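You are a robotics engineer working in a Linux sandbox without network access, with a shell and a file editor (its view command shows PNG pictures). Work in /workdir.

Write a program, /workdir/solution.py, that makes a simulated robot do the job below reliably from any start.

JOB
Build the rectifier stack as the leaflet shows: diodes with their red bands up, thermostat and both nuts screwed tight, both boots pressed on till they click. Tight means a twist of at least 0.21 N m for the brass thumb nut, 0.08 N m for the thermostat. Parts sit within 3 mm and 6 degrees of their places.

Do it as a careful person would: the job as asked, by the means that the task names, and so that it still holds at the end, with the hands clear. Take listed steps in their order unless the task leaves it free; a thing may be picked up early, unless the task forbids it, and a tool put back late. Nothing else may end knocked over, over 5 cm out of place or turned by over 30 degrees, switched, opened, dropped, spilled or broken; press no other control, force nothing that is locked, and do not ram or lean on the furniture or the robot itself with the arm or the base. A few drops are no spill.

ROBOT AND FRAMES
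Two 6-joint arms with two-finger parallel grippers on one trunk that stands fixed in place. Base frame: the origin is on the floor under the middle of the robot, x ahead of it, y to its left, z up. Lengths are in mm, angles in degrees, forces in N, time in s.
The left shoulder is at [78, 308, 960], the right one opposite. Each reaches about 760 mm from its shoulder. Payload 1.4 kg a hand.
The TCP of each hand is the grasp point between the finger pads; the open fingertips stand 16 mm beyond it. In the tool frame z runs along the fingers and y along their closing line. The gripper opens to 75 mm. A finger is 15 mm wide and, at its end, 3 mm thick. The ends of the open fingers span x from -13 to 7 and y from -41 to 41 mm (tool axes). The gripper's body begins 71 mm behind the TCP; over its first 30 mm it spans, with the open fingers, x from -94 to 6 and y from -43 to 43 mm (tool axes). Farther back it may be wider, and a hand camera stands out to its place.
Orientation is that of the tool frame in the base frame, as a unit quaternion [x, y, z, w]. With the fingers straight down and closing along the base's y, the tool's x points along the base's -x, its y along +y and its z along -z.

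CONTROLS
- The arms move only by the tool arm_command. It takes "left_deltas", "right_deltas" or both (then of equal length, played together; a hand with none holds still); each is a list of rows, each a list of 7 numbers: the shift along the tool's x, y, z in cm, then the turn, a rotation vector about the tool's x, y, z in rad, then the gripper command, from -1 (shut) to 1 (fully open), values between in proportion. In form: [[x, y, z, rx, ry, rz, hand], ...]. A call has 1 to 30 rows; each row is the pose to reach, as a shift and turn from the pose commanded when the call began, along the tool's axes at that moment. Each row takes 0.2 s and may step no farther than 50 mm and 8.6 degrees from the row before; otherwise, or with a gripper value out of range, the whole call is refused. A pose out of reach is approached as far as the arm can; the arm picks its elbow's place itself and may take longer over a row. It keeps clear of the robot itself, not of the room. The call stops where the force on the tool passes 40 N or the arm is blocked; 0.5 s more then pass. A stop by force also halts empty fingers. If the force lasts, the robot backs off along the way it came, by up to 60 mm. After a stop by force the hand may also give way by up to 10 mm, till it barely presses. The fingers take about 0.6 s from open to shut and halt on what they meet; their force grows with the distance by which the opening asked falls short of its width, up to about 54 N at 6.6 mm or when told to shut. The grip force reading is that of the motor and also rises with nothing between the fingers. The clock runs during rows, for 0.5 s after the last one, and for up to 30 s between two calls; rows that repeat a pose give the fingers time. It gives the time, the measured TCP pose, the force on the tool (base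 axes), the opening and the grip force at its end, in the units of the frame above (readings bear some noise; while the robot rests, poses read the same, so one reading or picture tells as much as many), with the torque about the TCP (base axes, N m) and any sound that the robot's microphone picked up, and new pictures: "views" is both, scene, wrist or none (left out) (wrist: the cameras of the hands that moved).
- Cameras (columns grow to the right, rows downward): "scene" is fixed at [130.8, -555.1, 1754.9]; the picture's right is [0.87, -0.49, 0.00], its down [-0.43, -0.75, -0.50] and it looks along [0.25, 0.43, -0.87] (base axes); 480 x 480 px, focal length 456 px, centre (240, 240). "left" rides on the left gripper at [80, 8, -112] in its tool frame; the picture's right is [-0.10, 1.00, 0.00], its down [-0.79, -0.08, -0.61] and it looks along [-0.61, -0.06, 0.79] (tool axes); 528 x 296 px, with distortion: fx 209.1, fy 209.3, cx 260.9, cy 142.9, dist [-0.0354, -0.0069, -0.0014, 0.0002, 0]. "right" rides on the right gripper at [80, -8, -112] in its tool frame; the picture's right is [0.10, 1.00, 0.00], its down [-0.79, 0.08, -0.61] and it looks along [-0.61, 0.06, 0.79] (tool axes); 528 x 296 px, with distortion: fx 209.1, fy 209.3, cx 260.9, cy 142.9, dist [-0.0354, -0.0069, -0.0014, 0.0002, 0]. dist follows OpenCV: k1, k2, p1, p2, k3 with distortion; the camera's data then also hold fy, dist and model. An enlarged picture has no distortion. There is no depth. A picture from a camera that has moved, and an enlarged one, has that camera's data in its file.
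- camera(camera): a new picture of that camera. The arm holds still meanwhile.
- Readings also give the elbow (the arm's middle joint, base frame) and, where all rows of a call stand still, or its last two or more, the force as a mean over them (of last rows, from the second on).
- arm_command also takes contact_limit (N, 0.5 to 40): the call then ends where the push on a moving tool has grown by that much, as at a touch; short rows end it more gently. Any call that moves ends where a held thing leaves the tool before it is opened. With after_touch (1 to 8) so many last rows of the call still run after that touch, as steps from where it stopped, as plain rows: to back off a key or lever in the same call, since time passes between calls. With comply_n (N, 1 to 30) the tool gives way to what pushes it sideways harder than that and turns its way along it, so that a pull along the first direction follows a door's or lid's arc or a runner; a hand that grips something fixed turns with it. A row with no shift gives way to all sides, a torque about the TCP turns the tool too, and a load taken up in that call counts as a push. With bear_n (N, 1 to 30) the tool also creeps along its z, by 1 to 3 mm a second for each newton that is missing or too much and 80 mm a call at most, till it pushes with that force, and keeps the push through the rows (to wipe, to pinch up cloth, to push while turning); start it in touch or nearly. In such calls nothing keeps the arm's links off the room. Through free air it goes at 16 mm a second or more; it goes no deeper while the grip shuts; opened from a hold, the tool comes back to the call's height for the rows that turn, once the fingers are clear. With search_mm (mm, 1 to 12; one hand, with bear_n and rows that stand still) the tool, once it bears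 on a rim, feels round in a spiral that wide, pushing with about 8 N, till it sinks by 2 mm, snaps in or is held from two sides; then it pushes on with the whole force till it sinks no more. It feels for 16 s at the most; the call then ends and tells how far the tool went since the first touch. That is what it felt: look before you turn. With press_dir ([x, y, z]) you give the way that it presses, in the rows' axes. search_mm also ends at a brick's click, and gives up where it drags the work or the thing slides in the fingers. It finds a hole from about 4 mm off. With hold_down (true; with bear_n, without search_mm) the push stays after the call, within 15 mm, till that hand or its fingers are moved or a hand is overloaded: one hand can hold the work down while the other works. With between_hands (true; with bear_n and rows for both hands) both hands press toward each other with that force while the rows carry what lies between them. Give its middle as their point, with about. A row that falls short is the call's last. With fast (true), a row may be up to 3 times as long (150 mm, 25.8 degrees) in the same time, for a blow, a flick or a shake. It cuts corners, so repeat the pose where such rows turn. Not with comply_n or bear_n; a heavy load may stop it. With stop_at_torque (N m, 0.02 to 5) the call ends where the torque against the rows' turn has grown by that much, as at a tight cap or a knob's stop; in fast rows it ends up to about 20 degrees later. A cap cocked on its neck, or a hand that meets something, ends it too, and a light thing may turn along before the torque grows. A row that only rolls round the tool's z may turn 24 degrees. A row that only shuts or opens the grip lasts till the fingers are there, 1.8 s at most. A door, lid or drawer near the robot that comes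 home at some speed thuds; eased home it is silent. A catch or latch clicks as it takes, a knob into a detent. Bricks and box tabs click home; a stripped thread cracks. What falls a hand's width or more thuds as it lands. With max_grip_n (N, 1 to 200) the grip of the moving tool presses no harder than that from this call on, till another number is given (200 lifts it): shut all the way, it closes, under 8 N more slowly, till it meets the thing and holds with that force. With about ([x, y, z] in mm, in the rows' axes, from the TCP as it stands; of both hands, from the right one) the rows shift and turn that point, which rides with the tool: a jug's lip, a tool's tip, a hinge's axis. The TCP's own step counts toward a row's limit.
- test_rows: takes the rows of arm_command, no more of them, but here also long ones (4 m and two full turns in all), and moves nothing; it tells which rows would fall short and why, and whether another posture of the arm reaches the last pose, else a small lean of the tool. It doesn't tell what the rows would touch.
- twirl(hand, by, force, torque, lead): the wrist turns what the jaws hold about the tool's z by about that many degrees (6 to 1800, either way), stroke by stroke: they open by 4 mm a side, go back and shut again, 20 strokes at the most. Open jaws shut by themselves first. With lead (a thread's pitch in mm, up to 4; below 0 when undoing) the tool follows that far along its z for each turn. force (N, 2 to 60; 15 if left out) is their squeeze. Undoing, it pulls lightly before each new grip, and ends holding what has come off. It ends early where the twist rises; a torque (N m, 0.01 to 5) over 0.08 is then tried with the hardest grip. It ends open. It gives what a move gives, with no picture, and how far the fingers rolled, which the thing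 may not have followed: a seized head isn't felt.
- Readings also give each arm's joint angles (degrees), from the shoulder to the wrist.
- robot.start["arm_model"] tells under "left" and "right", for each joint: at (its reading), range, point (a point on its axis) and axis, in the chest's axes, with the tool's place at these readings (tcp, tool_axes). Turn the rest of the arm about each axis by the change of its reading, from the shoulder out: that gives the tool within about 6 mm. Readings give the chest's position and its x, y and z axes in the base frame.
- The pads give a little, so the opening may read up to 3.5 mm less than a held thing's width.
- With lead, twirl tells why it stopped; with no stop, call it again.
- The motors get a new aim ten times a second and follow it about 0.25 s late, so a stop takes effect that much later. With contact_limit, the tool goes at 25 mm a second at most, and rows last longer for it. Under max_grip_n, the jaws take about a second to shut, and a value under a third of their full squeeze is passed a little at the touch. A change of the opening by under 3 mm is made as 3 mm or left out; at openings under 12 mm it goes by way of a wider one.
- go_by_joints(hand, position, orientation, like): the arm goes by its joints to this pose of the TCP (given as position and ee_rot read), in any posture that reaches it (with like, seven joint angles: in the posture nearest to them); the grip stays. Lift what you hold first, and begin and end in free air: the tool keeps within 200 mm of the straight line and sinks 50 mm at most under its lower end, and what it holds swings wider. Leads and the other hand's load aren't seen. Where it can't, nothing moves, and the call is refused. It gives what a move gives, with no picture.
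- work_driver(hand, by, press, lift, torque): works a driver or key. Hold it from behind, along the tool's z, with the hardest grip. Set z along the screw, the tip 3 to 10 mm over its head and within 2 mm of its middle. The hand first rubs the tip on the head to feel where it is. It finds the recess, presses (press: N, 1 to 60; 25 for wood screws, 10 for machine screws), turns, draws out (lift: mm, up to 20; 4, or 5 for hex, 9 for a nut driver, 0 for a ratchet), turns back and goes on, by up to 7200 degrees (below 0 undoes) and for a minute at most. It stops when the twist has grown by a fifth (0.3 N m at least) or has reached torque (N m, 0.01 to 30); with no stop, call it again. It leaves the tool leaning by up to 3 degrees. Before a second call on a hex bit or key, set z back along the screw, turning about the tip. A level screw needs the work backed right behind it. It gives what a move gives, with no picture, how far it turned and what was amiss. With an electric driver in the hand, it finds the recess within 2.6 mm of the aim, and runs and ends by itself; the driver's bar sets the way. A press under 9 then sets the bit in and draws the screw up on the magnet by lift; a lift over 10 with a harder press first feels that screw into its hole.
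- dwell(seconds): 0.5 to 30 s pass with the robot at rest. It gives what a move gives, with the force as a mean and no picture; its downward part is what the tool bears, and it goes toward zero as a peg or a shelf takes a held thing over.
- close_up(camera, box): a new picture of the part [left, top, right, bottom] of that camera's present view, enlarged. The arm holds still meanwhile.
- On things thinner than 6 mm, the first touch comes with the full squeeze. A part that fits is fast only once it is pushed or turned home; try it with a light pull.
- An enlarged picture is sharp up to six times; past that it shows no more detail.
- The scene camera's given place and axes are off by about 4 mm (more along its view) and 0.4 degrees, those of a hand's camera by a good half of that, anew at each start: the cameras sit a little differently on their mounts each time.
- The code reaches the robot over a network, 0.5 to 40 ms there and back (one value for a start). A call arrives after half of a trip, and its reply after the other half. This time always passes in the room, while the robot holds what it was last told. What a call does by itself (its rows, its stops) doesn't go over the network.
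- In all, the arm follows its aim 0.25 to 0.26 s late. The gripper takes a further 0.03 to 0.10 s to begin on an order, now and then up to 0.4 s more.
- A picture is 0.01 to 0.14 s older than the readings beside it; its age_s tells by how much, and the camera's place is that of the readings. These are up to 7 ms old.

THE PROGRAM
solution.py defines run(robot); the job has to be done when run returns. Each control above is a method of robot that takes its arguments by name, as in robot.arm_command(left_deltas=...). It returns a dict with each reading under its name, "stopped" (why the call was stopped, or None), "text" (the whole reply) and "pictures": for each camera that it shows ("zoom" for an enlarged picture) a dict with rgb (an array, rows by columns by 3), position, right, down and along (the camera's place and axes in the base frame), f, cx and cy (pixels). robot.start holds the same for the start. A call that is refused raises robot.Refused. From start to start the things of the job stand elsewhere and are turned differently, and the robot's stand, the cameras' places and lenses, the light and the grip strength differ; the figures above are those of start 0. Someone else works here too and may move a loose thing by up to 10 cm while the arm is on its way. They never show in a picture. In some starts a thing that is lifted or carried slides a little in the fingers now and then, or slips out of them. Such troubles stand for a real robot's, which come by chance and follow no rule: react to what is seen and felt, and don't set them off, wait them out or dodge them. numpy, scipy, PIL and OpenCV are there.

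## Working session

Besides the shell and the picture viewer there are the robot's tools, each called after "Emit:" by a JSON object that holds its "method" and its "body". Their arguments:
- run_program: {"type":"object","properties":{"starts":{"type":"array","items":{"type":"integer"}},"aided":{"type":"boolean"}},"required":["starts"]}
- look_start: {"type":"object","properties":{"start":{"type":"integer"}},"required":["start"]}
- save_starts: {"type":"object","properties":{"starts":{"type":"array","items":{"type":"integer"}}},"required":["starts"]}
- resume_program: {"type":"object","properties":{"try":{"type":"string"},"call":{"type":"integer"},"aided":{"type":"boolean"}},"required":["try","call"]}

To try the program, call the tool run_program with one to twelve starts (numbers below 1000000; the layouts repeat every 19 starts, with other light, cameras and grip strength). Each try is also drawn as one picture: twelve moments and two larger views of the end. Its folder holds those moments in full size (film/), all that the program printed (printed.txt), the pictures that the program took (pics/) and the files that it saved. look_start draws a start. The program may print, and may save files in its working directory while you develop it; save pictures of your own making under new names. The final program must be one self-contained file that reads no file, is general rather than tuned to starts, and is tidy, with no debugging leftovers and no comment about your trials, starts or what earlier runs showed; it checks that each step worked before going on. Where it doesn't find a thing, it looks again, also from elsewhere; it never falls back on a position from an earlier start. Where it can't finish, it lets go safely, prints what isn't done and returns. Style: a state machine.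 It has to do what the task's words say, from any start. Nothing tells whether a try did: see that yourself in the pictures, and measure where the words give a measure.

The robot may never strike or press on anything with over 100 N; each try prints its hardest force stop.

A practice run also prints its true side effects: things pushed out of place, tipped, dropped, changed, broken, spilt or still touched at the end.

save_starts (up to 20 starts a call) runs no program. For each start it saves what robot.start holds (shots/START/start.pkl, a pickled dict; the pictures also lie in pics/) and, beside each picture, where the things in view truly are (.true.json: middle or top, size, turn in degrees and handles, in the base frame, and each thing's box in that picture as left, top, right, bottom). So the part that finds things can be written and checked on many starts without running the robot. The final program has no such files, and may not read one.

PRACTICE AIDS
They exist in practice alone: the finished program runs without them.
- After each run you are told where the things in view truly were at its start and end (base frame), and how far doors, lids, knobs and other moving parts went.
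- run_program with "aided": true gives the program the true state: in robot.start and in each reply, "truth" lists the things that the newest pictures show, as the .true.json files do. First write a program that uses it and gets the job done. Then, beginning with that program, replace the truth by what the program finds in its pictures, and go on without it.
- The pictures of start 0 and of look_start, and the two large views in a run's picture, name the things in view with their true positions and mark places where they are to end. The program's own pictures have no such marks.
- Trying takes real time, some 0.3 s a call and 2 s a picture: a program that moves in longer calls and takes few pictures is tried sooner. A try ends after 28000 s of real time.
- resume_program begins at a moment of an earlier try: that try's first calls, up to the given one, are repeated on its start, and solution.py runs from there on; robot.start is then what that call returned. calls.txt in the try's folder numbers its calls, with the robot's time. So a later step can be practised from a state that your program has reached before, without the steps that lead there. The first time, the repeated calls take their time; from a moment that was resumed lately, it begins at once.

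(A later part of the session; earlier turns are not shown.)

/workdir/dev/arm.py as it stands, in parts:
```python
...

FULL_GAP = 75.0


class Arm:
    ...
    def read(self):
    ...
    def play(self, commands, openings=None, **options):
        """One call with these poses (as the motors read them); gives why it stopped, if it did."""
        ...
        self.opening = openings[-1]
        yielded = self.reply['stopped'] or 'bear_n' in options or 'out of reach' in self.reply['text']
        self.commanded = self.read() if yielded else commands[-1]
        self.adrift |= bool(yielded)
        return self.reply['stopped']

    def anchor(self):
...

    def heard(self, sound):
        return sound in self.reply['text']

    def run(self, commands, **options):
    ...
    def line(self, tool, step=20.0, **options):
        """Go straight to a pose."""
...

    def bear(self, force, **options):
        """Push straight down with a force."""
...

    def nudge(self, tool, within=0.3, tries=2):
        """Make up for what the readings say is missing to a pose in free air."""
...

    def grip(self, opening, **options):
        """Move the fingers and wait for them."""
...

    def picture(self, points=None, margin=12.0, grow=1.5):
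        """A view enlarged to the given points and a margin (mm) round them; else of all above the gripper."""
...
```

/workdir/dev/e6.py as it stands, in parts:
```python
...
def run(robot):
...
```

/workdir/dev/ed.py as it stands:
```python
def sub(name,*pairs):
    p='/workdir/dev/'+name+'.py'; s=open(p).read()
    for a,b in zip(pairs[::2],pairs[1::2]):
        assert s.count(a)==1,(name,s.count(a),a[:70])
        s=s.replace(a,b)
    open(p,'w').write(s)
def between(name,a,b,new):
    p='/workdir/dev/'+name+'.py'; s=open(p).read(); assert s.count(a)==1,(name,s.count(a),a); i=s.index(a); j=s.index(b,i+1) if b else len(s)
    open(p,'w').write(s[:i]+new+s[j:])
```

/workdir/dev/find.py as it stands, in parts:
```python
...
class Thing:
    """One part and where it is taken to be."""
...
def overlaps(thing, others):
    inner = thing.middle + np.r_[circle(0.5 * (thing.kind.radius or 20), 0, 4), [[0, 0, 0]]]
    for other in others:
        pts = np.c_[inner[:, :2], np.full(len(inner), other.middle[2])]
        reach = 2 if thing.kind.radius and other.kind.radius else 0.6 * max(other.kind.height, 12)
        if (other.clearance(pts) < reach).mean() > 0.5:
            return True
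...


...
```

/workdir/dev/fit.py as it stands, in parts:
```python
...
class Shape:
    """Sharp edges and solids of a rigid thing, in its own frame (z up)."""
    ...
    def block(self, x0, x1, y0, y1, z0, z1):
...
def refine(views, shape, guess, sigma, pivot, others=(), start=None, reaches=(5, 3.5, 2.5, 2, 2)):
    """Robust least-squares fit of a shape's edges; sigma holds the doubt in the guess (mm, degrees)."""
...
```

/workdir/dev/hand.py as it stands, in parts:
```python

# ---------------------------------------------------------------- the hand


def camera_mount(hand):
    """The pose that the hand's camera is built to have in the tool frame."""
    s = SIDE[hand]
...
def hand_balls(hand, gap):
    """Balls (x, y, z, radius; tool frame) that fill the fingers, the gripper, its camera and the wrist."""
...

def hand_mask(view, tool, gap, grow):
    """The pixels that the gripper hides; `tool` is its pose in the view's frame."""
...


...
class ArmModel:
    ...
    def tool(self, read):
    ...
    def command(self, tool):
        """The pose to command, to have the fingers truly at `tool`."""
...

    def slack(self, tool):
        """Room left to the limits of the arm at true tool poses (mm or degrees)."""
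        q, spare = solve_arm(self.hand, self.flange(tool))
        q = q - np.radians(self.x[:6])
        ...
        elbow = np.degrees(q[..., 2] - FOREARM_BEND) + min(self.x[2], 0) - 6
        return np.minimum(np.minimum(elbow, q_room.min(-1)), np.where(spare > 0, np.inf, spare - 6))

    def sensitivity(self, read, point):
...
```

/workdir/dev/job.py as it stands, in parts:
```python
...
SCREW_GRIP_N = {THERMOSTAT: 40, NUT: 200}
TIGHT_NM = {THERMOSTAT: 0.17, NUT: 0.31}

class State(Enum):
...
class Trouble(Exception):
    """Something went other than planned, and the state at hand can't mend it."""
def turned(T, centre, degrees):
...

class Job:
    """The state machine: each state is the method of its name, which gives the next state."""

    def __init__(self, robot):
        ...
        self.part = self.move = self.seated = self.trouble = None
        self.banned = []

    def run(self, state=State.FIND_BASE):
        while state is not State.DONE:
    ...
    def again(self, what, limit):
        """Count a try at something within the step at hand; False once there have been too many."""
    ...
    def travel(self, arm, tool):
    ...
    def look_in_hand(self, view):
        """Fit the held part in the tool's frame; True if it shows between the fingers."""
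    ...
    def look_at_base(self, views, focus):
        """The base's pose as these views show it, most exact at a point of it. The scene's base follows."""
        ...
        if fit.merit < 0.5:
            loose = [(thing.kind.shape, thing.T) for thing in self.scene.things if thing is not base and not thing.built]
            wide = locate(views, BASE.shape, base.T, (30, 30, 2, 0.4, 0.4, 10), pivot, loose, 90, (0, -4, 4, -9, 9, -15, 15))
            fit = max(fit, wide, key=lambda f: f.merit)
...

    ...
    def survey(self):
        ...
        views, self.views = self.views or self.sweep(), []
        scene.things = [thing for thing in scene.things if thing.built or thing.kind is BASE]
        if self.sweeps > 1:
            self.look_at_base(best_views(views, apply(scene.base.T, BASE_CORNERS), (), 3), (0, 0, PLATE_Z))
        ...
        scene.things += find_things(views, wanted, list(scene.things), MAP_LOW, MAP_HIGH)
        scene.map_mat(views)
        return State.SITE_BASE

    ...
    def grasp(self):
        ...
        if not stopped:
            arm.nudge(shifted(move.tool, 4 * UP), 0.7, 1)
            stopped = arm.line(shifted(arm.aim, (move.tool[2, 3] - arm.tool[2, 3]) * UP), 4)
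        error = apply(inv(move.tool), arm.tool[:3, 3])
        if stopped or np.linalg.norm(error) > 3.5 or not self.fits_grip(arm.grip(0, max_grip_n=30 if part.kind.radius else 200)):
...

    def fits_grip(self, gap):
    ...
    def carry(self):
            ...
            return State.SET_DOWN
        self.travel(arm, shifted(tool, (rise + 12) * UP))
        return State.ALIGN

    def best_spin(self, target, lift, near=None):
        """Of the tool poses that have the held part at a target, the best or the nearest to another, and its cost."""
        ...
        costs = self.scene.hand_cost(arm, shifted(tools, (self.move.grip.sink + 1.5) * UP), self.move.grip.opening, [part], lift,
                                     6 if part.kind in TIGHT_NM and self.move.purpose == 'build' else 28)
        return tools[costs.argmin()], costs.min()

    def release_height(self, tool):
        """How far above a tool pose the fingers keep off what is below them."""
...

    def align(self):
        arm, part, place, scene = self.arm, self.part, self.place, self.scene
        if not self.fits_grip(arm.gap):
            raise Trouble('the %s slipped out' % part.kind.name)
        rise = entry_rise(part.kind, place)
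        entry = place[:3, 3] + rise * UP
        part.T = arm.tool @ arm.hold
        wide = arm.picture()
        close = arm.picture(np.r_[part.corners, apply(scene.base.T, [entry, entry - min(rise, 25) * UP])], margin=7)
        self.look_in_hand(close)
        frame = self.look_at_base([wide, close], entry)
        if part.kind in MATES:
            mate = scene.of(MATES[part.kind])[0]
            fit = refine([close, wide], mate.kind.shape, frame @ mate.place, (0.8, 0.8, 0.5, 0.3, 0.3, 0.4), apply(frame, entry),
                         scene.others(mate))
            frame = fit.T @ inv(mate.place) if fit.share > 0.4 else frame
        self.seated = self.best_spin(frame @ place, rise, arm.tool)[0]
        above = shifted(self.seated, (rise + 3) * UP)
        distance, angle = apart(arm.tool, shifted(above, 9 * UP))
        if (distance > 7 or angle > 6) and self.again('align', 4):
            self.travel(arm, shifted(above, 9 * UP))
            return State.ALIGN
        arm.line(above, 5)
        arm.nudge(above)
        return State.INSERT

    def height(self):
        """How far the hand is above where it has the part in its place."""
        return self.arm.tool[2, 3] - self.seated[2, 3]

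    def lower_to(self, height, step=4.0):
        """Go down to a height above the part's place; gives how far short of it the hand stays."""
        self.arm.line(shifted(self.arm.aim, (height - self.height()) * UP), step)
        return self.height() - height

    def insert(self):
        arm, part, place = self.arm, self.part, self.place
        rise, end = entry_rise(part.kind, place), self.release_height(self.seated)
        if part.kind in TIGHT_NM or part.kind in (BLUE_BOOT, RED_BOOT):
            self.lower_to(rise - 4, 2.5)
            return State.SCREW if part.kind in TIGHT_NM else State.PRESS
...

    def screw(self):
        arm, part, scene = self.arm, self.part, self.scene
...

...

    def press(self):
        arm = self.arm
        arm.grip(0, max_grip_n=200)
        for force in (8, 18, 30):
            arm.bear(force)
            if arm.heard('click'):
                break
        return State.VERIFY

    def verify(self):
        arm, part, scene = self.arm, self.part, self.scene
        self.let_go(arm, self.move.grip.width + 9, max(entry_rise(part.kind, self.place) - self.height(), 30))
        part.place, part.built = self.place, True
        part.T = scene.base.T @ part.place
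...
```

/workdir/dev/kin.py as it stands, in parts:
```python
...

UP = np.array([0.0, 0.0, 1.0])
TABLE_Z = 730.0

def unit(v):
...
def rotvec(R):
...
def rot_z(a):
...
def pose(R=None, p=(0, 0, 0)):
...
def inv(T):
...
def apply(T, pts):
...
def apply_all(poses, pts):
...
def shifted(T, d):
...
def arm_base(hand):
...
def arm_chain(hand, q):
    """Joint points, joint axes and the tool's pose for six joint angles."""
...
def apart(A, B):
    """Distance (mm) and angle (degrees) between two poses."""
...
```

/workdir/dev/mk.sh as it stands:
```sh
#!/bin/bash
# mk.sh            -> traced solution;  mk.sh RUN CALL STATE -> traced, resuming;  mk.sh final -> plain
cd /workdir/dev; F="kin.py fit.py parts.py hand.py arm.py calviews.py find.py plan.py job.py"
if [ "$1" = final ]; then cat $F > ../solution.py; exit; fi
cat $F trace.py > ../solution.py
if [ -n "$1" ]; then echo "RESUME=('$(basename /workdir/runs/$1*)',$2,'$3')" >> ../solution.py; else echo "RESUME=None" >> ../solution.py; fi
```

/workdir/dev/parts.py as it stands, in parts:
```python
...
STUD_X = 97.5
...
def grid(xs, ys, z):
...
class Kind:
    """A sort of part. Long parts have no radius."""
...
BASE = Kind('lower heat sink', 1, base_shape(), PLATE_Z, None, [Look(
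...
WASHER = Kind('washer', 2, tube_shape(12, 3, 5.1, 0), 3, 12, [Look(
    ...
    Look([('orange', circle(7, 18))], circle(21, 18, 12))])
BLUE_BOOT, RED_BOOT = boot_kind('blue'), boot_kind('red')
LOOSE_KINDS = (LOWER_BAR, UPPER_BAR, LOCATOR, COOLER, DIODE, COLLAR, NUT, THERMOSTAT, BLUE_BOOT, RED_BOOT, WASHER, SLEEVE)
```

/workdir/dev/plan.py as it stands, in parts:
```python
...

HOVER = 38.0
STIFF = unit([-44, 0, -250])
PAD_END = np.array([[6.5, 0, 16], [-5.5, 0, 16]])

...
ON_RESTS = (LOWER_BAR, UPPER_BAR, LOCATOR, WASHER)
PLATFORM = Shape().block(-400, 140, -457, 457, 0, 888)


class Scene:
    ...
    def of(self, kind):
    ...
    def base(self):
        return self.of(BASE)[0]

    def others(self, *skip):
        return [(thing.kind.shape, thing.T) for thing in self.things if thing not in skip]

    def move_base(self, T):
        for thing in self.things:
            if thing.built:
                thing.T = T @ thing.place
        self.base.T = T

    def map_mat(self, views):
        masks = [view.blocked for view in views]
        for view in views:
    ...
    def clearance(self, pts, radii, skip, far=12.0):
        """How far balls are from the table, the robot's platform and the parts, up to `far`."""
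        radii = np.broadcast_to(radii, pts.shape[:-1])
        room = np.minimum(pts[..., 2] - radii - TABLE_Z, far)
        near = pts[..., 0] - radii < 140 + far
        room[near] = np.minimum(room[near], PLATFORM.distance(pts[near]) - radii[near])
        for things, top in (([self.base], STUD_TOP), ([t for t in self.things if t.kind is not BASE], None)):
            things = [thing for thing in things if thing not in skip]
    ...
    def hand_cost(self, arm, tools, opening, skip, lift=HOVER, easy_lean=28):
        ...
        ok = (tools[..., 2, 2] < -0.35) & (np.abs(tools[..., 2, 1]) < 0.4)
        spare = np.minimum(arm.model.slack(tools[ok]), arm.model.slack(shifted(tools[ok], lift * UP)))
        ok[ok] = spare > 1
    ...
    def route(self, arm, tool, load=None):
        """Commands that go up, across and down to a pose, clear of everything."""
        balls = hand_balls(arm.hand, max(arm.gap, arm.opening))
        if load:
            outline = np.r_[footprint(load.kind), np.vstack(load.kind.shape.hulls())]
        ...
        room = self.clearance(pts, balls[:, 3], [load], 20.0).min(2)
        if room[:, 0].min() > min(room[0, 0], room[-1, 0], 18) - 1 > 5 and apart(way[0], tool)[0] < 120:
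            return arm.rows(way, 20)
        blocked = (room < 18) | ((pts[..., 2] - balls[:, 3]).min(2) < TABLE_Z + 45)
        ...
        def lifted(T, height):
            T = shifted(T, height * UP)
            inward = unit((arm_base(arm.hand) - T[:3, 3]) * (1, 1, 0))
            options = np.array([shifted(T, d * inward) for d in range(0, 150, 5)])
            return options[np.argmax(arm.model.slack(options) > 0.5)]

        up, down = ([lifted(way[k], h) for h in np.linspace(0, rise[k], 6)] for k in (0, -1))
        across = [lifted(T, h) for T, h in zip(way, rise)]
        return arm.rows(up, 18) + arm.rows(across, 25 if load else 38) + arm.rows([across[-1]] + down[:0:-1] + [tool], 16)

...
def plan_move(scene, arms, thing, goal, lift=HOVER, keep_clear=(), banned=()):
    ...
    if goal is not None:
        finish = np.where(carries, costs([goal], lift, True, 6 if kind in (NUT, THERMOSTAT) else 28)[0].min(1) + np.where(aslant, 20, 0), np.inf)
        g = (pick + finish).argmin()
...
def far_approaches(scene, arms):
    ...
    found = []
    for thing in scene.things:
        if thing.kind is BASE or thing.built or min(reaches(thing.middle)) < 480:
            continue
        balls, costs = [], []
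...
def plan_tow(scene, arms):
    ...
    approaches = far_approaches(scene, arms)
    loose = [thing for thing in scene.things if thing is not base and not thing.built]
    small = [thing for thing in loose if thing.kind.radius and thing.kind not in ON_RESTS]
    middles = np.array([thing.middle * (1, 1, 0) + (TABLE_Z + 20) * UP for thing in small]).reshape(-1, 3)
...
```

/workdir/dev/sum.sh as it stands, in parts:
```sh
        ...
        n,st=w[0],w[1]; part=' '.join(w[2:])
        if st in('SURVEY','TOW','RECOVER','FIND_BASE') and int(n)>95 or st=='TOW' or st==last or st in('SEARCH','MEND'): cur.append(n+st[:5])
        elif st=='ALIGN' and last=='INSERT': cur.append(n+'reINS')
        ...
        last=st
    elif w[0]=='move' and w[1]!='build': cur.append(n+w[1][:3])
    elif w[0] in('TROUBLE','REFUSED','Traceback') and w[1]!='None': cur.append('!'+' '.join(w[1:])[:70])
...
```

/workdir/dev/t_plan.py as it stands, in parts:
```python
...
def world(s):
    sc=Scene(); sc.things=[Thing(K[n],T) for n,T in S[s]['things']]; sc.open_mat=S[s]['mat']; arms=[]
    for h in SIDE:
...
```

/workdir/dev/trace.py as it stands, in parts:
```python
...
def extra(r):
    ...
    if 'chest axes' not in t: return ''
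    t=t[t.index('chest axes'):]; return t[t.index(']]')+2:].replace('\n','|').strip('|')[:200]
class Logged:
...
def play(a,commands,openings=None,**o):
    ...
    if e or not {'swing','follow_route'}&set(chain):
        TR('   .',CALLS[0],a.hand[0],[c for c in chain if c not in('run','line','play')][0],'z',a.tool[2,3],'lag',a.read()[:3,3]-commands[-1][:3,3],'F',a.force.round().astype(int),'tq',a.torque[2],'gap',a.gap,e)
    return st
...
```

```bash
cd /workdir/dev; python3 - <<'E'
from ed import *
sub('hand',"""def hand_mask(""","""def body_room(read, opening):
    \"\"\"How much nearer to its own platform the robot would let the hand come, at poses as the motors read them.\"\"\"
    half = opening / 2
    balls = np.array([(x, y, z, 17) for x in (-73, -4) for y in (-half - 28, half + 28) for z in (-46, -64)]
                     + [(85, 0, -126, 24), (-44, 0, -188, 32), (0, -half - 5, 16, 16), (0, half + 5, 16, 16)])
    return (PLATFORM.distance(apply_all(read, balls[:, :3])) - balls[:, 3]).min(-1)


def hand_mask(""",
"""# ---------------------------------------------------------------- the hand

""","""# ---------------------------------------------------------------- the hand

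PLATFORM = Shape().block(-400, 160, -445, 445, 795, 865)

""",
"""    def slack(self, tool):
        \"\"\"Room left to the limits of the arm at true tool poses (mm or degrees).\"\"\"
""","""    def slack(self, tool, opening=FULL_GAP):
        \"\"\"Room left to the limits of the arm and to the robot's body at true tool poses (mm or degrees).\"\"\"
""",
"""        return np.minimum(np.minimum(elbow, q_room.min(-1)), np.where(spare > 0, np.inf, spare - 6))
""","""        body = body_room(arm_chain(self.hand, q)[2], opening) - 3
        return np.min([elbow, q_room.min(-1), np.where(spare > 0, np.inf, spare - 6), body], 0)
""","PLATFORM = Shape().block(-400, 160, -445, 445, 795, 865)\n","FULL_GAP = 75.0\nPLATFORM = Shape().block(-400, 160, -445, 445, 795, 865)\n")
sub('arm',"FULL_GAP = 75.0\n\n","",
"""        yielded = self.reply['stopped'] or 'bear_n' in options or 'out of reach' in self.reply['text']
        self.commanded = self.read() if yielded else commands[-1]
        self.adrift |= bool(yielded)
        return self.reply['stopped']
""","""        stopped, short = self.reply['stopped'], 'out of reach' in self.reply['text']
        if short and max(np.divide(apart(self.read(), commands[-1]), (9, 4))) > 1:
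            stopped = stopped or 'the pose is out of reach'
        self.commanded = self.read() if stopped else commands[-1]
        self.adrift |= bool(stopped or short)
        return stopped
""")
between('arm',"    def bear(self","    def grip(","""    def toward(self, tool):
        \"\"\"The aim that puts the fingers at a pose if they keep trailing their aim as they do now.\"\"\"
        return tool @ inv(self.tool) @ self.aim

    def settle(self, tool, points=((0, 0, 0),), within=0.4, tries=2):
        \"\"\"In free air, make up for what is missing to a pose at some points of the tool's frame; gives what is left.\"\"\"
        def error():
            return np.linalg.norm(apply(self.tool, points) - apply(tool, points), axis=1).max()

        for _ in range(tries):
            if within < error() and apart(self.tool, tool)[0] < 12:
                self.run([self.model.command(self.toward(tool))] * 2)
        return error()

""")
sub('plan',"PLATFORM = Shape().block(-400, 140, -457, 457, 0, 888)\n","",
"""        near = pts[..., 0] - radii < 140 + far
        room[near] = np.minimum(room[near], PLATFORM.distance(pts[near]) - radii[near])
""","",
"\"\"\"How far balls are from the table, the robot's platform and the parts, up to `far`.\"\"\"","\"\"\"How far balls are from the table and the parts, up to `far`.\"\"\"",
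"spare = np.minimum(arm.model.slack(tools[ok]), arm.model.slack(shifted(tools[ok], lift * UP)))","spare = np.minimum(arm.model.slack(tools[ok], opening), arm.model.slack(shifted(tools[ok], lift * UP), opening))",
"""            inward = unit((arm_base(arm.hand) - T[:3, 3]) * (1, 1, 0))
            options = np.array([shifted(T, d * inward) for d in range(0, 150, 5)])
            return options[np.argmax(arm.model.slack(options) > 0.5)]
""","""            inward = unit((arm_base(arm.hand) - T[:3, 3]) * (1, 1, 0))
            options = np.array([shifted(T, d * way) for d in range(0, 150, 5) for way in (inward, (1, 0, 0) * np.ones(3))])
            fine = arm.model.slack(options, opening) > 0.5
            if load:
                fine &= PLATFORM.distance(apply_all(options, balls[:, :3])).min(1) > 12
            return options[np.argmax(fine)]
""",
"        balls = hand_balls(arm.hand, max(arm.gap, arm.opening))\n","        opening = max(arm.gap, arm.opening)\n        balls = hand_balls(arm.hand, opening)\n",
"""        if room[:, 0].min() > min(room[0, 0], room[-1, 0], 18) - 1 > 5 and apart(way[0], tool)[0] < 120:
""","""        if room[:, 0].min() > min(room[0, 0], room[-1, 0], 18) - 1 > 5 and apart(way[0], tool)[0] < 120 \\
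                and arm.model.slack(way, opening).min() > 0:
""",
"costs([goal], lift, True, 6 if kind in (NUT, THERMOSTAT) else 28)","costs([goal], lift, True, EASY_LEAN.get(kind, 20))",
"HOVER = 38.0\n","HOVER = 38.0\nEASY_LEAN = {NUT: 6, THERMOSTAT: 6, BLUE_BOOT: 10, RED_BOOT: 10}\n",
"""        return self.of(BASE)[0]
""","""        return self.of(BASE)[0]

    @property
    def loose(self):
        return [thing for thing in self.things if thing.kind in LOOSE_KINDS and not thing.built]

    def add_washer_rest(self):
        \"\"\"The washers lie side by side on the two ribs of a rest, which the fingers have to keep off.\"\"\"
        washers = [thing.T[:3, 3] for thing in self.of(WASHER) if TABLE_Z + 7 < thing.T[2, 3] < TABLE_Z + 17]
        if len(washers) == 2 and abs(np.linalg.norm(washers[1] - washers[0]) - 51) < 6 and not self.of(WASHER_REST):
            x, y, _ = washers[1] - washers[0]
            self.things.append(Thing(WASHER_REST, pose(rot_z(np.arctan2(y, x)), np.r_[np.mean(washers, 0)[:2], TABLE_Z])))
""",
"""    for thing in scene.things:
        if thing.kind is BASE or thing.built or min(reaches(thing.middle)) < 480:
""","""    for thing in scene.loose:
        if min(reaches(thing.middle)) < 480:
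""",
"""    loose = [thing for thing in scene.things if thing is not base and not thing.built]
    small = [thing for thing in loose if""","""    small = [thing for thing in scene.loose if""")
s=open('plan.py').read()
s=s.replace("for d in range(0, 150, 5) for way in (inward, (1, 0, 0) * np.ones(3))])","for d in range(0, 150, 5) for toward in (inward, AHEAD)])").replace("shifted(T, d * way)","shifted(T, d * toward)")
open('plan.py','w').write(s)
sub('kin',"UP = np.array([0.0, 0.0, 1.0])\n","AHEAD, UP = np.array([1.0, 0.0, 0.0]), np.array([0.0, 0.0, 1.0])\n")
sub('parts',"BLUE_BOOT, RED_BOOT = boot_kind","WASHER_REST = Kind('washer rest', 1, Shape().block(-45, 45, -16, 16, 0, 4).block(-32, -19, -21, 21, 0, 11).block(19, 32, -21, 21, 0, 11),\n                   11, None, [])\nBLUE_BOOT, RED_BOOT = boot_kind")
sub('find',"""    for other in others:
        pts = np.c_[inner""","""    for other in others:
        if other.kind is WASHER_REST:
            continue
        pts = np.c_[inner""")

sub('job',"        scene.things = [thing for thing in scene.things if thing.built or thing.kind is BASE]\n","        scene.things = [thing for thing in scene.things if thing not in scene.loose]\n",
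"        scene.map_mat(views)\n","        scene.add_washer_rest()\n        scene.map_mat(views)\n",
"            loose = [(thing.kind.shape, thing.T) for thing in self.scene.things if thing is not base and not thing.built]\n","            loose = [(thing.kind.shape, thing.T) for thing in self.scene.loose]\n",
"""            arm.nudge(shifted(move.tool, 4 * UP), 0.7, 1)
            stopped = arm.line(shifted(arm.aim, (move.tool[2, 3] - arm.tool[2, 3]) * UP), 4)
""","""            stopped = arm.settle(shifted(move.tool, 4 * UP), within=0.8, tries=1) > 5 or arm.line(arm.toward(move.tool), 4)
""",
"6 if part.kind in TIGHT_NM and self.move.purpose == 'build' else 28)","EASY_LEAN.get(part.kind, 20) if self.move.purpose == 'build' else 28)",
"        self.travel(arm, shifted(tool, (rise + 12) * UP))\n        return State.ALIGN","        self.travel(arm, shifted(tool, (rise + 12) * UP))\n        self.ledges = ledges(part.kind, self.place)\n        return State.ALIGN",
"        self.banned = []\n\n    def run(","        self.banned, self.ledges = [], []\n\n    def run(",
"TIGHT_NM = {THERMOSTAT: 0.17, NUT: 0.31}","TIGHT_NM = {THERMOSTAT: 0.16, NUT: 0.28}",
"""class Job:
""","""def ledges(kind, place):
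    \"\"\"The heights above its place at which a part can be caught on its way down.\"\"\"
    return [entry_rise(kind, place)] + ([SLEEVE_TOP - place[2, 3]] if kind.radius is None else [])


class Job:
""")
between('job',"    def align(self):","    def screw(self):",'''    def align(self):
        """Look at the held part and at what it goes on, and bring it just above the next ledge."""
        arm, part, place, scene = self.arm, self.part, self.place, self.scene
        if not self.fits_grip(arm.gap):
            raise Trouble('the %s slipped out' % part.kind.name)
        ledge = self.ledges[0]
        entry = place[:3, 3] + ledge * UP
        part.T = arm.tool @ arm.hold
        wide = arm.picture()
        close = arm.picture(np.r_[part.corners, apply(scene.base.T, [entry, entry - min(ledge, 25) * UP])], margin=7)
        self.look_in_hand(close)
        frame = self.look_at_base([wide, close], entry)
        if part.kind in MATES:
            mate = scene.of(MATES[part.kind])[0]
            fit = refine([close, wide], mate.kind.shape, frame @ mate.place, (0.8, 0.8, 0.5, 0.3, 0.3, 0.4), apply(frame, entry),
                         scene.others(mate))
            frame = fit.T @ inv(mate.place) if fit.share > 0.4 else frame
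        self.seated = self.best_spin(frame @ place, ledge, arm.tool)[0]
        above = shifted(self.seated, (ledge + 3) * UP)
        distance, angle = apart(arm.tool, shifted(above, (arm.tool[2, 3] - above[2, 3]) * UP))
        if (distance > 9 or angle > 6) and self.again('align', 5):
            arm.line(arm.toward(shifted(above, 9 * UP)), 8)
            return State.ALIGN
        arm.line(arm.toward(above), 5)
        arm.settle(above, apply(arm.hold, grid((0,) if part.kind.radius else (-STUD_X, STUD_X), (0,), 0)), tries=3)
        return State.INSERT

    def height(self):
        """How far the hand is above where it has the part in its place."""
        return self.arm.tool[2, 3] - self.seated[2, 3]

    def insert(self):
        """Take the part past the next ledge, and from the last one down to its place."""
        arm, part = self.arm, self.part
        ledge, end = self.ledges[0], self.release_height(self.seated)
        free = shifted(arm.aim, -self.height() * UP)
        depth = ledge - 4.5 if part.kind in EASY_LEAN else max(ledge - 5, end - 1)
        arm.line(shifted(free, depth * UP), 2.5)
        if self.height() > ledge - 2.2:
            self.wiggle(shifted(free, self.height() * UP))
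            arm.line(shifted(free, depth * UP), 2.5)
        if self.height() > ledge - 2.2:
            arm.line(shifted(free, (ledge + 8) * UP), 5)
            if not self.again('insert', 6):
                raise Trouble('the %s does not go on' % part.kind.name)
            return State.ALIGN
        self.ledges.pop(0)
        if self.ledges:
            arm.line(shifted(free, (self.ledges[0] + 6) * UP), 8)
            return State.ALIGN
        if part.kind in EASY_LEAN:
            return State.SCREW if part.kind in TIGHT_NM else State.PRESS
        arm.line(shifted(free, end * UP), 6)
        return State.VERIFY

    def wiggle(self, touching):
        """Feel for the way in: circle and twist from the aim at which the part just touches, with a growing push."""
        arm = self.arm
        centre, k = (touching @ arm.hold)[:3, 3], np.arange(28)
        twists = (self.part.kind.radius is None) * (0.5 + k / 25) * np.sin(1.45 * k)
        shifts = np.c_[(1 + k / 12) * np.cos(0.9 * k), (1 + k / 12) * np.sin(0.9 * k), -0.3 - k / 16]
        tools = [shifted(turned(touching, centre, a), d) for a, d in zip(twists, shifts)] + [shifted(touching, -2 * UP)]
        arm.play([arm.model.command(T) for T in tools])

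''')
between('job',"    def press(self):","    def verify(self):",'''    def press(self):
        arm = self.arm
        arm.grip(0, max_grip_n=200)
        free = shifted(arm.aim, -self.height() * UP)
        for height in (3, -2, -5, -8, -11):
            before = self.height()
            arm.line(shifted(free, height * UP), 3)
            if arm.heard('snap') or self.height() - height > 10:
                break
        arm.line(shifted(free, self.height() * UP), 4)
        return State.VERIFY

''')
sub('job',"            before = self.height()\n","")
sub('trace',"    t=t[t.index('chest axes'):]; return t","    m=' SHORT'+t[t.index('out of reach')+44:].split('\\n')[0][:110] if 'out of reach' in t else ''\n    t=t[t.index('chest axes'):]; return m+t",
"'lag',a.read()[:3,3]-commands[-1][:3,3],","'lag',a.read()[:3,3]-commands[-1][:3,3],np.degrees(rotvec(a.read()[:3,:3]@commands[-1][:3,:3].T)).round(1).tolist(),")
sub('arm',"    def heard(self, sound):\n        return sound in self.reply['text']","    def heard(self, sound):\n        return any(line.startswith('heard') and sound in line for line in self.reply['text'].split('\\n'))")
E
sed -i "s/^load(.*/load('kin','fit','parts','hand','arm','find','plan')/; s/sc.open_mat=S\[s\]\['mat'\]; arms/sc.open_mat=S[s]['mat']; sc.add_washer_rest(); arms/" t_plan.py; (python3 t_plan.py 0 2 4 6 8 10 12 14 16 18 > /tmp/p0.txt 2>&1 & python3 t_plan.py 1 3 5 7 9 11 13 15 17 > /tmp/p1.txt 2>&1; wait); cat /tmp/p0.txt /tmp/p1.txt | sort -n | sed -e 's/ | /|/g' -e 's/clear /c-/g' | cut -c1-420
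```

```text
Still running in the background as job /tmp/bash_jobs.1000/0394130e23e0 (pid 5334).
```

```bash
sleep 120; cat /tmp/p0.txt /tmp/p1.txt | sort -n | sed -e 's/ | /|/g' -e 's/clear /c-/g' | cut -c1-420
```

```text
0 c-diod|c-coll|tow-1[-200, -25]|at [378, 49] -57 c0|the:rR42 rL50 bL10|lowbar:bL-10|loc:rL45w11 bL10|uppheasin:dL34 bL49|nut:rR40w28 bL10w28|nut:bR25w28|bluboo:rL49 bL10|redboo:rL9 rL50 bL10 69s
1 tow-1[-20, -125]|at [331, 114] 148 c1|the:rR49 bL10|sle:bR55|uppheasin:rL31w57 bL10|bluboo:rL5 rL50 bL10|redboo:rL50 bL10 36s
2 tow-1[-40, 125]|at [341, 4] -21 c0|the:rR19 rR50 bR10|loc:rR40w11 bR10|uppheasin:dL52w8 rL18w57 bL10|nut:rR44w28 bR10w28|bluboo:rL50 bL10|redboo:rL25 rR50 bR10 51s
3 c-coll|c-nut|tow+1[-200, -50]|at [397, 22] -126 c1|the:rR10 rL50 bL10|loc:rL50w11 bL10|uppheasin:dL42w8 dL36w8 rL24w57 bL10|nut:bR25w28|bluboo:rL-39 bL10|redboo:rL10 rR50 bR10 56s
4 tow+1[-120, -125]|at [331, 132] 150 c2|the:rL-16 rL50 bL10|sle:FAIL(r276)|uppbar:rR23 bL10|uppheasin:FAIL(r738)|nut:rL-14w28 bL10w28|bluboo:rL10 rL50 bL10|redboo:rL20 rR50 bL10 61s
5 at [342, -158] -171 c2|the:rR24 rR50 bR10|lowbar:bL29|uppheasin:rL36w57 bR10|nut:rR-15w28 bR10w28|bluboo:rR-14w23 rL50 bR10|redboo:rL-10 rR50 bR10 41s
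6 c-coll|c-slee|c-ther|c-diod|tow+1[-180, 0]|tow-1[-200, -100]|at [330, 89] 80 c1|the:rR10 rL50 bL10|sle:bR55|lowbar:dL25w30 dL20w30 dL20w30 dL15w30 bL10|loc:rL45w11 bL10|uppheasin:dL49w8 dL43w8 dL40w8 dL40w8 dL34w8 rL23w57|nut:rR44w28 bL10w28|bluboo:rL49 bL10|redboo:rL50 bL10 119s
7 c-diod|c-ther|tow-1[-140, -100]|at [415, -6] -55 c2|the:rL10 rR50 bR10|lowbar:rL34 bR4|loc:rL46w11 bR10|uppheasin:dL49w8 rL36w57 bL10|nut:bR24w28|bluboo:rL30 rR50 bR10|redboo:rL-4 rR50 bR10 115s
8 c-coll|c-ther|tow-1[-200, -25]|at [372, 98] -49 c1|the:rL10 rL50 bL10|loc:rL39w11 bL14|uppheasin:rL37w57 bL10|nut:rR45w28 bL10w28|bluboo:rL5 rL50 bL10|redboo:rL-39 bL10 71s
9 c-diod|tow-1[-140, -75]|tow+1[-80, -25]|at [384, 31] -72 c0|the:rR-24 bL10|loc:rL38w11 bL10|uppbar:rR20 bL14|uppheasin:dL34 bL29|bluboo:rL49 bL10|redboo:rL49 bL10 75s
10 c-nut|c-diod|tow-1[-200, -100]|at [342, 135] -42 c1|the:rL10 rL50 bL10|lowbar:bL0|loc:bL40|uppheasin:rL40w57 bL10|nut:rR30w28 bL10w28|bluboo:rL51 bL10|redboo:rL50 bL10 39s
11 c-coll|c-slee|tow+1[-200, -50]|tow+1[-40, -25]|at [353, 35] 140 c0|the:rR28 rL50 bL10|lowbar:bL30|loc:rL40w11 bL10|uppheasin:FAIL(r697)|collar:missing|bluboo:rL9 rL50 bL10|redboo:rL50 bL10 56s
12 tow+1[-60, 50]|at [345, -66] 10 c0|the:rR-6 rR50 bR10|uppbar:bR52|uppheasin:rL20w57 bL10|collar:missing|bluboo:rL50 bL10|redboo:rL10 rR50 bR10 53s
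13 c-slee|tow+1[-140, -125]|at [391, 41] -111 c1|the:rL15 rL50 bL10|lowbar:dL18w30 bL35|loc:bL45|uppbar:dR44 dR39 FAIL(r694)|uppheasin:dL46w8 rL26w57 bL10|col:FAIL(r741)|nut:bR24w28|nut:rR30w28 bR10w28|bluboo:rL50 bL10|redboo:rL50 bL10 103s
14 c-nut|c-nut|tow+1[-200, -100]|at [359, -11] -121 c0|the:FAIL(r697)|loc:rL35w11 bL10|uppheasin:bL49|bluboo:rL50 bL10|redboo:rL-40 bL10 26s
15 c-diod|tow+1[0, 125]|at [338, -68] 7 c1|the:rR50 bR10|loc:rR25w11 bR10|uppheasin:dL45w8 bL44|bluboo:rL49 bR10|redboo:rL50 bR10 29s
16 tow+1[-100, 75]|at [326, -36] 44 c1|the:rR50 bR10|loc:rR35w11 bR10|uppbar:rR14 bL10|uppheasin:dL42w8 rL29w57 bL10|nut:rR29w28 bR10w28|bluboo:rL9 rL50 bL10|redboo:rL-39 bL10 61s
17 tow-1[-180, 25]|tow-1[-80, 25]|at [340, -40] 44 c0|the:rR45w21 rR50 bR10|loc:rL35w11 bL10|uppheasin:dL43w8 rL22w57 bL10|col:rR45 bL10|bluboo:rL9 rR50 bR10|redboo:rR49 bR10 53s
18 c-coll|c-slee|tow+1[-100, -100]|at [443, -5] -104 c2|the:rR9 rL50 bL10|loc:rL35w11 bR10|uppheasin:dL36w8 rL35w57 bR10|nut:bR25w28|nut:rR30w28 bR10w28|bluboo:rL9 rR50 bR10|redboo:rR49 bR10 40s
```

```bash
cd /workdir/dev; ./mk.sh
```

```text
(no output)
```

Emit:
{"method": "run_program", "body": {"starts": [57,58,60,62]}}

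```text
start 57: the program ran to its end; ended at 559 s after 321 calls; force stops 0; side effects: none; picture: runs/029_start57/film.png
truly, at the start (base frame, mm): lower heat sink middle [509.0, 70.0, 785.0], turned -99.0 degrees; lower bus bar middle [552.0, 395.0, 752.0], turned -90.0 degrees; upper bus bar middle [527.0, -205.0, 748.0], turned 154.0 degrees; diode locator middle [681.0, 70.0, 745.0], turned -82.0 degrees; disc diode middle [420.0, 355.0, 740.0], turned -126.0 degrees; disc diode middle [347.0, 439.0, 740.0], turned 25.0 degrees; disc diode middle [352.0, 165.0, 740.0], turned -121.0 degrees; upper heat sink middle [767.0, 454.0, 748.0], turned 18.0 degrees; stud sleeve middle [405.0, -368.0, 748.0], turned 154.0 degrees; insulating collar middle [358.0, 25.0, 734.0], turned -57.0 degrees; thrust washer middle [539.0, -370.0, 743.0], turned -89.0 degrees; stud sleeve middle [257.0, -198.0, 748.0], turned -51.0 degrees; insulating collar middle [473.0, -398.0, 734.0], turned -167.0 degrees; thrust washer middle [591.0, -369.0, 743.0], turned -89.0 degrees; blue terminal boot middle [333.0, 511.0, 739.0], turned -55.0 degrees; red terminal boot middle [341.0, 361.0, 739.0], turned 105.0 degrees
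truly, at the end (base frame, mm): lower heat sink middle [393.0, 53.0, 785.0], turned -54.0 degrees; lower bus bar middle [552.0, 395.0, 752.0], turned -90.0 degrees; upper bus bar middle [527.0, -205.0, 748.0], turned 154.0 degrees; diode locator middle [681.0, 70.0, 745.0], turned -82.0 degrees; disc diode middle [420.0, 355.0, 740.0], turned -126.0 degrees; disc diode middle [347.0, 439.0, 740.0], turned 25.0 degrees; disc diode middle [239.0, 524.0, 740.0], turned -166.0 degrees; upper heat sink middle [767.0, 454.0, 748.0], turned 18.0 degrees; stud sleeve middle [405.0, -368.0, 748.0], turned 154.0 degrees; insulating collar middle [422.0, 488.0, 734.0], turned 3.0 degrees; thrust washer middle [539.0, -370.0, 743.0], turned -89.0 degrees; stud sleeve middle [257.0, -198.0, 748.0], turned -51.0 degrees; insulating collar middle [473.0, -398.0, 734.0], turned -167.0 degrees; thrust washer middle [591.0, -369.0, 743.0], turned -89.0 degrees; blue terminal boot middle [333.0, 511.0, 739.0], turned -55.0 degrees; red terminal boot middle [341.0, 361.0, 739.0], turned 105.0 degrees
Stopped: no grasp was found for the thermostat.
Not done: thermostat, sleeve, sleeve, lower bar, locator, diode, diode, diode, upper bar, upper heat sink, collar, collar, washer, washer, nut, nut, blue boot, red boot

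start 58: the program ran to its end; ended at 568 s after 310 calls; force stops 0; side effects: none; picture: runs/029_start58/film.png
truly, at the start (base frame, mm): lower heat sink middle [347.0, 195.0, 785.0], turned 175.0 degrees; lower bus bar middle [520.0, 504.0, 752.0], turned -87.0 degrees; upper bus bar middle [331.0, -137.0, 748.0], turned -38.0 degrees; diode locator middle [625.0, 187.0, 745.0], turned -79.0 degrees; disc diode middle [364.0, 412.0, 740.0], turned 164.0 degrees; disc diode middle [272.0, 367.0, 740.0], turned 179.0 degrees; disc diode middle [408.0, 324.0, 740.0], turned 15.0 degrees; upper heat sink middle [639.0, 446.0, 748.0], turned -90.0 degrees; stud sleeve middle [516.0, 195.0, 748.0], turned 16.0 degrees; insulating collar middle [535.0, 150.0, 734.0], turned -128.0 degrees; thrust washer middle [481.0, -330.0, 743.0], turned -79.0 degrees; stud sleeve middle [733.0, -80.0, 748.0], turned 69.0 degrees; insulating collar middle [584.0, -17.0, 734.0], turned 176.0 degrees; thrust washer middle [532.0, -320.0, 743.0], turned -79.0 degrees; blue terminal boot middle [336.0, 486.0, 739.0], turned -162.0 degrees; red terminal boot middle [332.0, 549.0, 739.0], turned 108.0 degrees
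truly, at the end (base frame, mm): lower heat sink middle [340.0, 121.0, 785.0], turned 146.0 degrees; lower bus bar middle [520.0, 504.0, 752.0], turned -87.0 degrees; upper bus bar middle [331.0, -137.0, 748.0], turned -38.0 degrees; diode locator middle [625.0, 187.0, 745.0], turned -79.0 degrees; disc diode middle [364.0, 412.0, 740.0], turned 164.0 degrees; disc diode middle [272.0, 367.0, 740.0], turned 179.0 degrees; disc diode middle [408.0, 324.0, 740.0], turned 15.0 degrees; upper heat sink middle [639.0, 446.0, 748.0], turned -90.0 degrees; stud sleeve middle [516.0, 195.0, 748.0], turned 16.0 degrees; insulating collar middle [535.0, 150.0, 734.0], turned -128.0 degrees; thrust washer middle [481.0, -330.0, 743.0], turned -79.0 degrees; stud sleeve middle [733.0, -80.0, 748.0], turned 69.0 degrees; insulating collar middle [584.0, -17.0, 734.0], turned 176.0 degrees; thrust washer middle [532.0, -320.0, 743.0], turned -79.0 degrees; blue terminal boot middle [336.0, 486.0, 739.0], turned -162.0 degrees; red terminal boot middle [332.0, 549.0, 739.0], turned 108.0 degrees
Stopped: no thermostat was found.
Not done: thermostat, sleeve, sleeve, lower bar, locator, diode, diode, diode, upper bar, upper heat sink, collar, collar, washer, washer, nut, nut, blue boot, red boot

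start 60: the program ran to its end; ended at 2113 s after 1202 calls; force stops 1, the hardest at 45 N; side effects: stack boot plus on the floor; picture: runs/029_start60/film.png
truly, at the start (base frame, mm): lower heat sink middle [545.0, 85.0, 785.0], turned -90.0 degrees; lower bus bar middle [591.0, 360.0, 752.0], turned 105.0 degrees; upper bus bar middle [644.0, -225.0, 749.0], turned 158.0 degrees; diode locator middle [724.0, 36.0, 745.0], turned -103.0 degrees; disc diode middle [397.0, 589.0, 740.0], turned 27.0 degrees; disc diode middle [357.0, 174.0, 740.0], turned 116.0 degrees; disc diode middle [386.0, 415.0, 740.0], turned -65.0 degrees; upper heat sink middle [731.0, 382.0, 748.0], turned -88.0 degrees; stud sleeve middle [340.0, -360.0, 748.0], turned 102.0 degrees; insulating collar middle [443.0, -186.0, 734.0], turned 3.0 degrees; thrust washer middle [565.0, -411.0, 743.0], turned -82.0 degrees; stud sleeve middle [646.0, 105.0, 748.0], turned 56.0 degrees; insulating collar middle [490.0, -70.0, 734.0], turned 131.0 degrees; thrust washer middle [616.0, -404.0, 743.0], turned -82.0 degrees; blue terminal boot middle [449.0, 501.0, 739.0], turned -75.0 degrees; red terminal boot middle [397.0, 237.0, 739.0], turned 96.0 degrees
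truly, at the end (base frame, mm): lower heat sink middle [409.0, -23.0, 785.0], turned -126.0 degrees; lower bus bar middle [383.0, -3.0, 785.0], turned -126.0 degrees; upper bus bar middle [381.0, -3.0, 809.0], turned -126.0 degrees; diode locator middle [409.0, -22.0, 782.0], turned -126.0 degrees; disc diode middle [378.0, -65.0, 789.0], turned -8.0 degrees; disc diode middle [410.0, -22.0, 789.0], turned 76.0 degrees; disc diode middle [441.0, 20.0, 789.0], turned -176.0 degrees; upper heat sink middle [408.0, -23.0, 821.0], turned -126.0 degrees; stud sleeve middle [352.0, -102.0, 793.0], turned -137.0 degrees; insulating collar middle [466.0, 56.0, 817.0], turned 57.0 degrees; thrust washer middle [466.0, 55.0, 822.0], turned -28.0 degrees; stud sleeve middle [466.0, 56.0, 793.0], turned -2.0 degrees; insulating collar middle [353.0, -102.0, 817.0], turned 134.0 degrees; thrust washer middle [353.0, -102.0, 822.0], turned -136.0 degrees; blue terminal boot middle [379.0, 68.0, 791.0], turned 56.0 degrees; red terminal boot middle [139.0, 329.0, 10.0], turned 175.0 degrees
Stopped: no red boot was found.
Not done: red boot

start 62: the program ran to its end; ended at 929 s after 540 calls; force stops 0; side effects: stack minus is still touched; picture: runs/029_start62/film.png
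truly, at the start (base frame, mm): lower heat sink middle [343.0, -157.0, 785.0], turned -172.0 degrees; lower bus bar middle [529.0, 224.0, 752.0], turned -91.0 degrees; upper bus bar middle [426.0, -628.0, 740.0], turned -175.0 degrees; diode locator middle [544.0, -131.0, 745.0], turned -76.0 degrees; disc diode middle [509.0, 391.0, 740.0], turned -173.0 degrees; disc diode middle [447.0, -27.0, 740.0], turned -86.0 degrees; disc diode middle [221.0, 363.0, 740.0], turned -142.0 degrees; upper heat sink middle [637.0, 128.0, 748.0], turned 89.0 degrees; stud sleeve middle [594.0, -349.0, 748.0], turned -25.0 degrees; insulating collar middle [612.0, -530.0, 734.0], turned -45.0 degrees; thrust washer middle [477.0, -583.0, 743.0], turned -64.0 degrees; stud sleeve middle [368.0, -381.0, 748.0], turned 18.0 degrees; insulating collar middle [386.0, -334.0, 734.0], turned 111.0 degrees; thrust washer middle [523.0, -560.0, 743.0], turned -64.0 degrees; blue terminal boot middle [180.0, 32.0, 739.0], turned -105.0 degrees; red terminal boot middle [253.0, 148.0, 739.0], turned 44.0 degrees
truly, at the end (base frame, mm): lower heat sink middle [344.0, -157.0, 785.0], turned -173.0 degrees; lower bus bar middle [165.0, -524.0, 991.0], turned 108.0 degrees; upper bus bar middle [426.0, -628.0, 740.0], turned -175.0 degrees; diode locator middle [544.0, -131.0, 745.0], turned -76.0 degrees; disc diode middle [509.0, 391.0, 740.0], turned -173.0 degrees; disc diode middle [447.0, -27.0, 740.0], turned -86.0 degrees; disc diode middle [221.0, 363.0, 740.0], turned -142.0 degrees; upper heat sink middle [637.0, 128.0, 748.0], turned 89.0 degrees; stud sleeve middle [248.0, -169.0, 793.0], turned 70.0 degrees; insulating collar middle [612.0, -530.0, 734.0], turned -45.0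 degrees; thrust washer middle [477.0, -583.0, 743.0], turned -64.0 degrees; stud sleeve middle [440.0, -144.0, 793.0], turned -5.0 degrees; insulating collar middle [381.0, -353.0, 734.0], turned 116.0 degrees; thrust washer middle [523.0, -560.0, 743.0], turned -64.0 degrees; blue terminal boot middle [180.0, 32.0, 739.0], turned -105.0 degrees; red terminal boot middle [253.0, 148.0, 739.0], turned 44.0 degrees
Stopped: the lower bar does not go on.
Not done: lower bar, locator, diode, diode, diode, upper bar, upper heat sink, collar, collar, washer, washer, nut, nut, blue boot, red boot
```

```bash
cd /workdir/dev; sed -i 's/or st==last or/or st==last or/; s/elif st==.ALIGN. and last==.INSERT.: cur.append(n+.reINS.)/elif st=="INSERT" and False: pass/' sum.sh; sed -i "s/    elif w\[0\]=='move'/    elif w[0]=='.' and len(w)>3 and w[3]=='wiggle': cur.append(w[1]+'wig')\n    elif w[0]=='.' and ('stopped' in l or 'heard' in l): cur.append(w[1]+w[3][:5]+':'+l[l.index('stopped' if 'stopped' in l else 'heard'):].split(':')[1][:22].strip())\n    elif w[0]=='move'/" sum.sh; ./sum.sh '029*' | cut -c1-330
```

```text
== 029_start57
  90rel 105rel 120TOW 130rel 138INSPx 138rel 145GRASx 145rel 152SURVE 192rel 199INSPx 199SURVE 239SURVE 279SURVE !no grasp was found for the thermostat END 321 cpu 107.6
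== 029_start58
  90TOW 100rel 102INSPx 102rel 144strok:the held thing left t !arm_command row 2 steps farther than a row can; nothing moved !row 2 steps farther than a row can; nothing moved 144RECOV 147SURVE MISSING [thermostat] 187SURVE MISSING [thermostat] 227SURVE MISSING [thermostat] 267SURVE MISSING [thermostat] !no thermostat was found 
== 029_start60
  193 thermostat: 91rel 106rel 121TOW 133rel 149rel
  278 lower bar: 266wig 276wig
  393 locator: 282rel 284INSPx 284dra 291SURVE 331dra 371wig 381wig 391wig
  415 diode: CHECK[0.71, -0.53, 0.81, -2.4, 0.42]
  535 upper bar: 485wig 495wig 505wig 515wig 525wig
  682 upper heat sink: 539dra 548GRASx 548dra 562rel 564INSPx 564rel 574follo:the held thing left t !stopped in row 5 (left hand): the held thing left the tool; the comman 574RECOV 577SURVE 617rel 619INSPx 619rel 660wig 670wig 680wig
  749 washer: 732INSPx
  772 washer: 755INSPx
  935 blue boot: 852rel 855INSPx 855rel 871rel 877grasp:the force on the tool 880GRASx 880rel 895rel 934press:snap|stops so far
  939rel 950set_d:the held thing left t 952grip:thud, thud|stops so f 960SURVE 1000SURVE MISSING [red boot] 1040SURVE MISSING [red boot] 1080SURVE 1120SURVE MISSING [red boot] 1160SURVE MISSING [red boot] !no red boot was found END 1202 cpu 214.0
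== 029_start62
  150 thermostat: 91rel 98GRASx 98rel 113rel
  203 sleeve: 190wig 195ALIGN
  234wig 244wig 254wig 264wig 274wig 284wig 294wig !the lower bar does not go on 296RECOV 312rise:the held thing left t !the lower bar did not come up 312RECOV 315SURVE 380wig !the lower bar does not go on 382RECOV 399follo:the held thing left t !stopped in row 13 (right hand): the held thing left the tool; the comm 399RECOV 402
```

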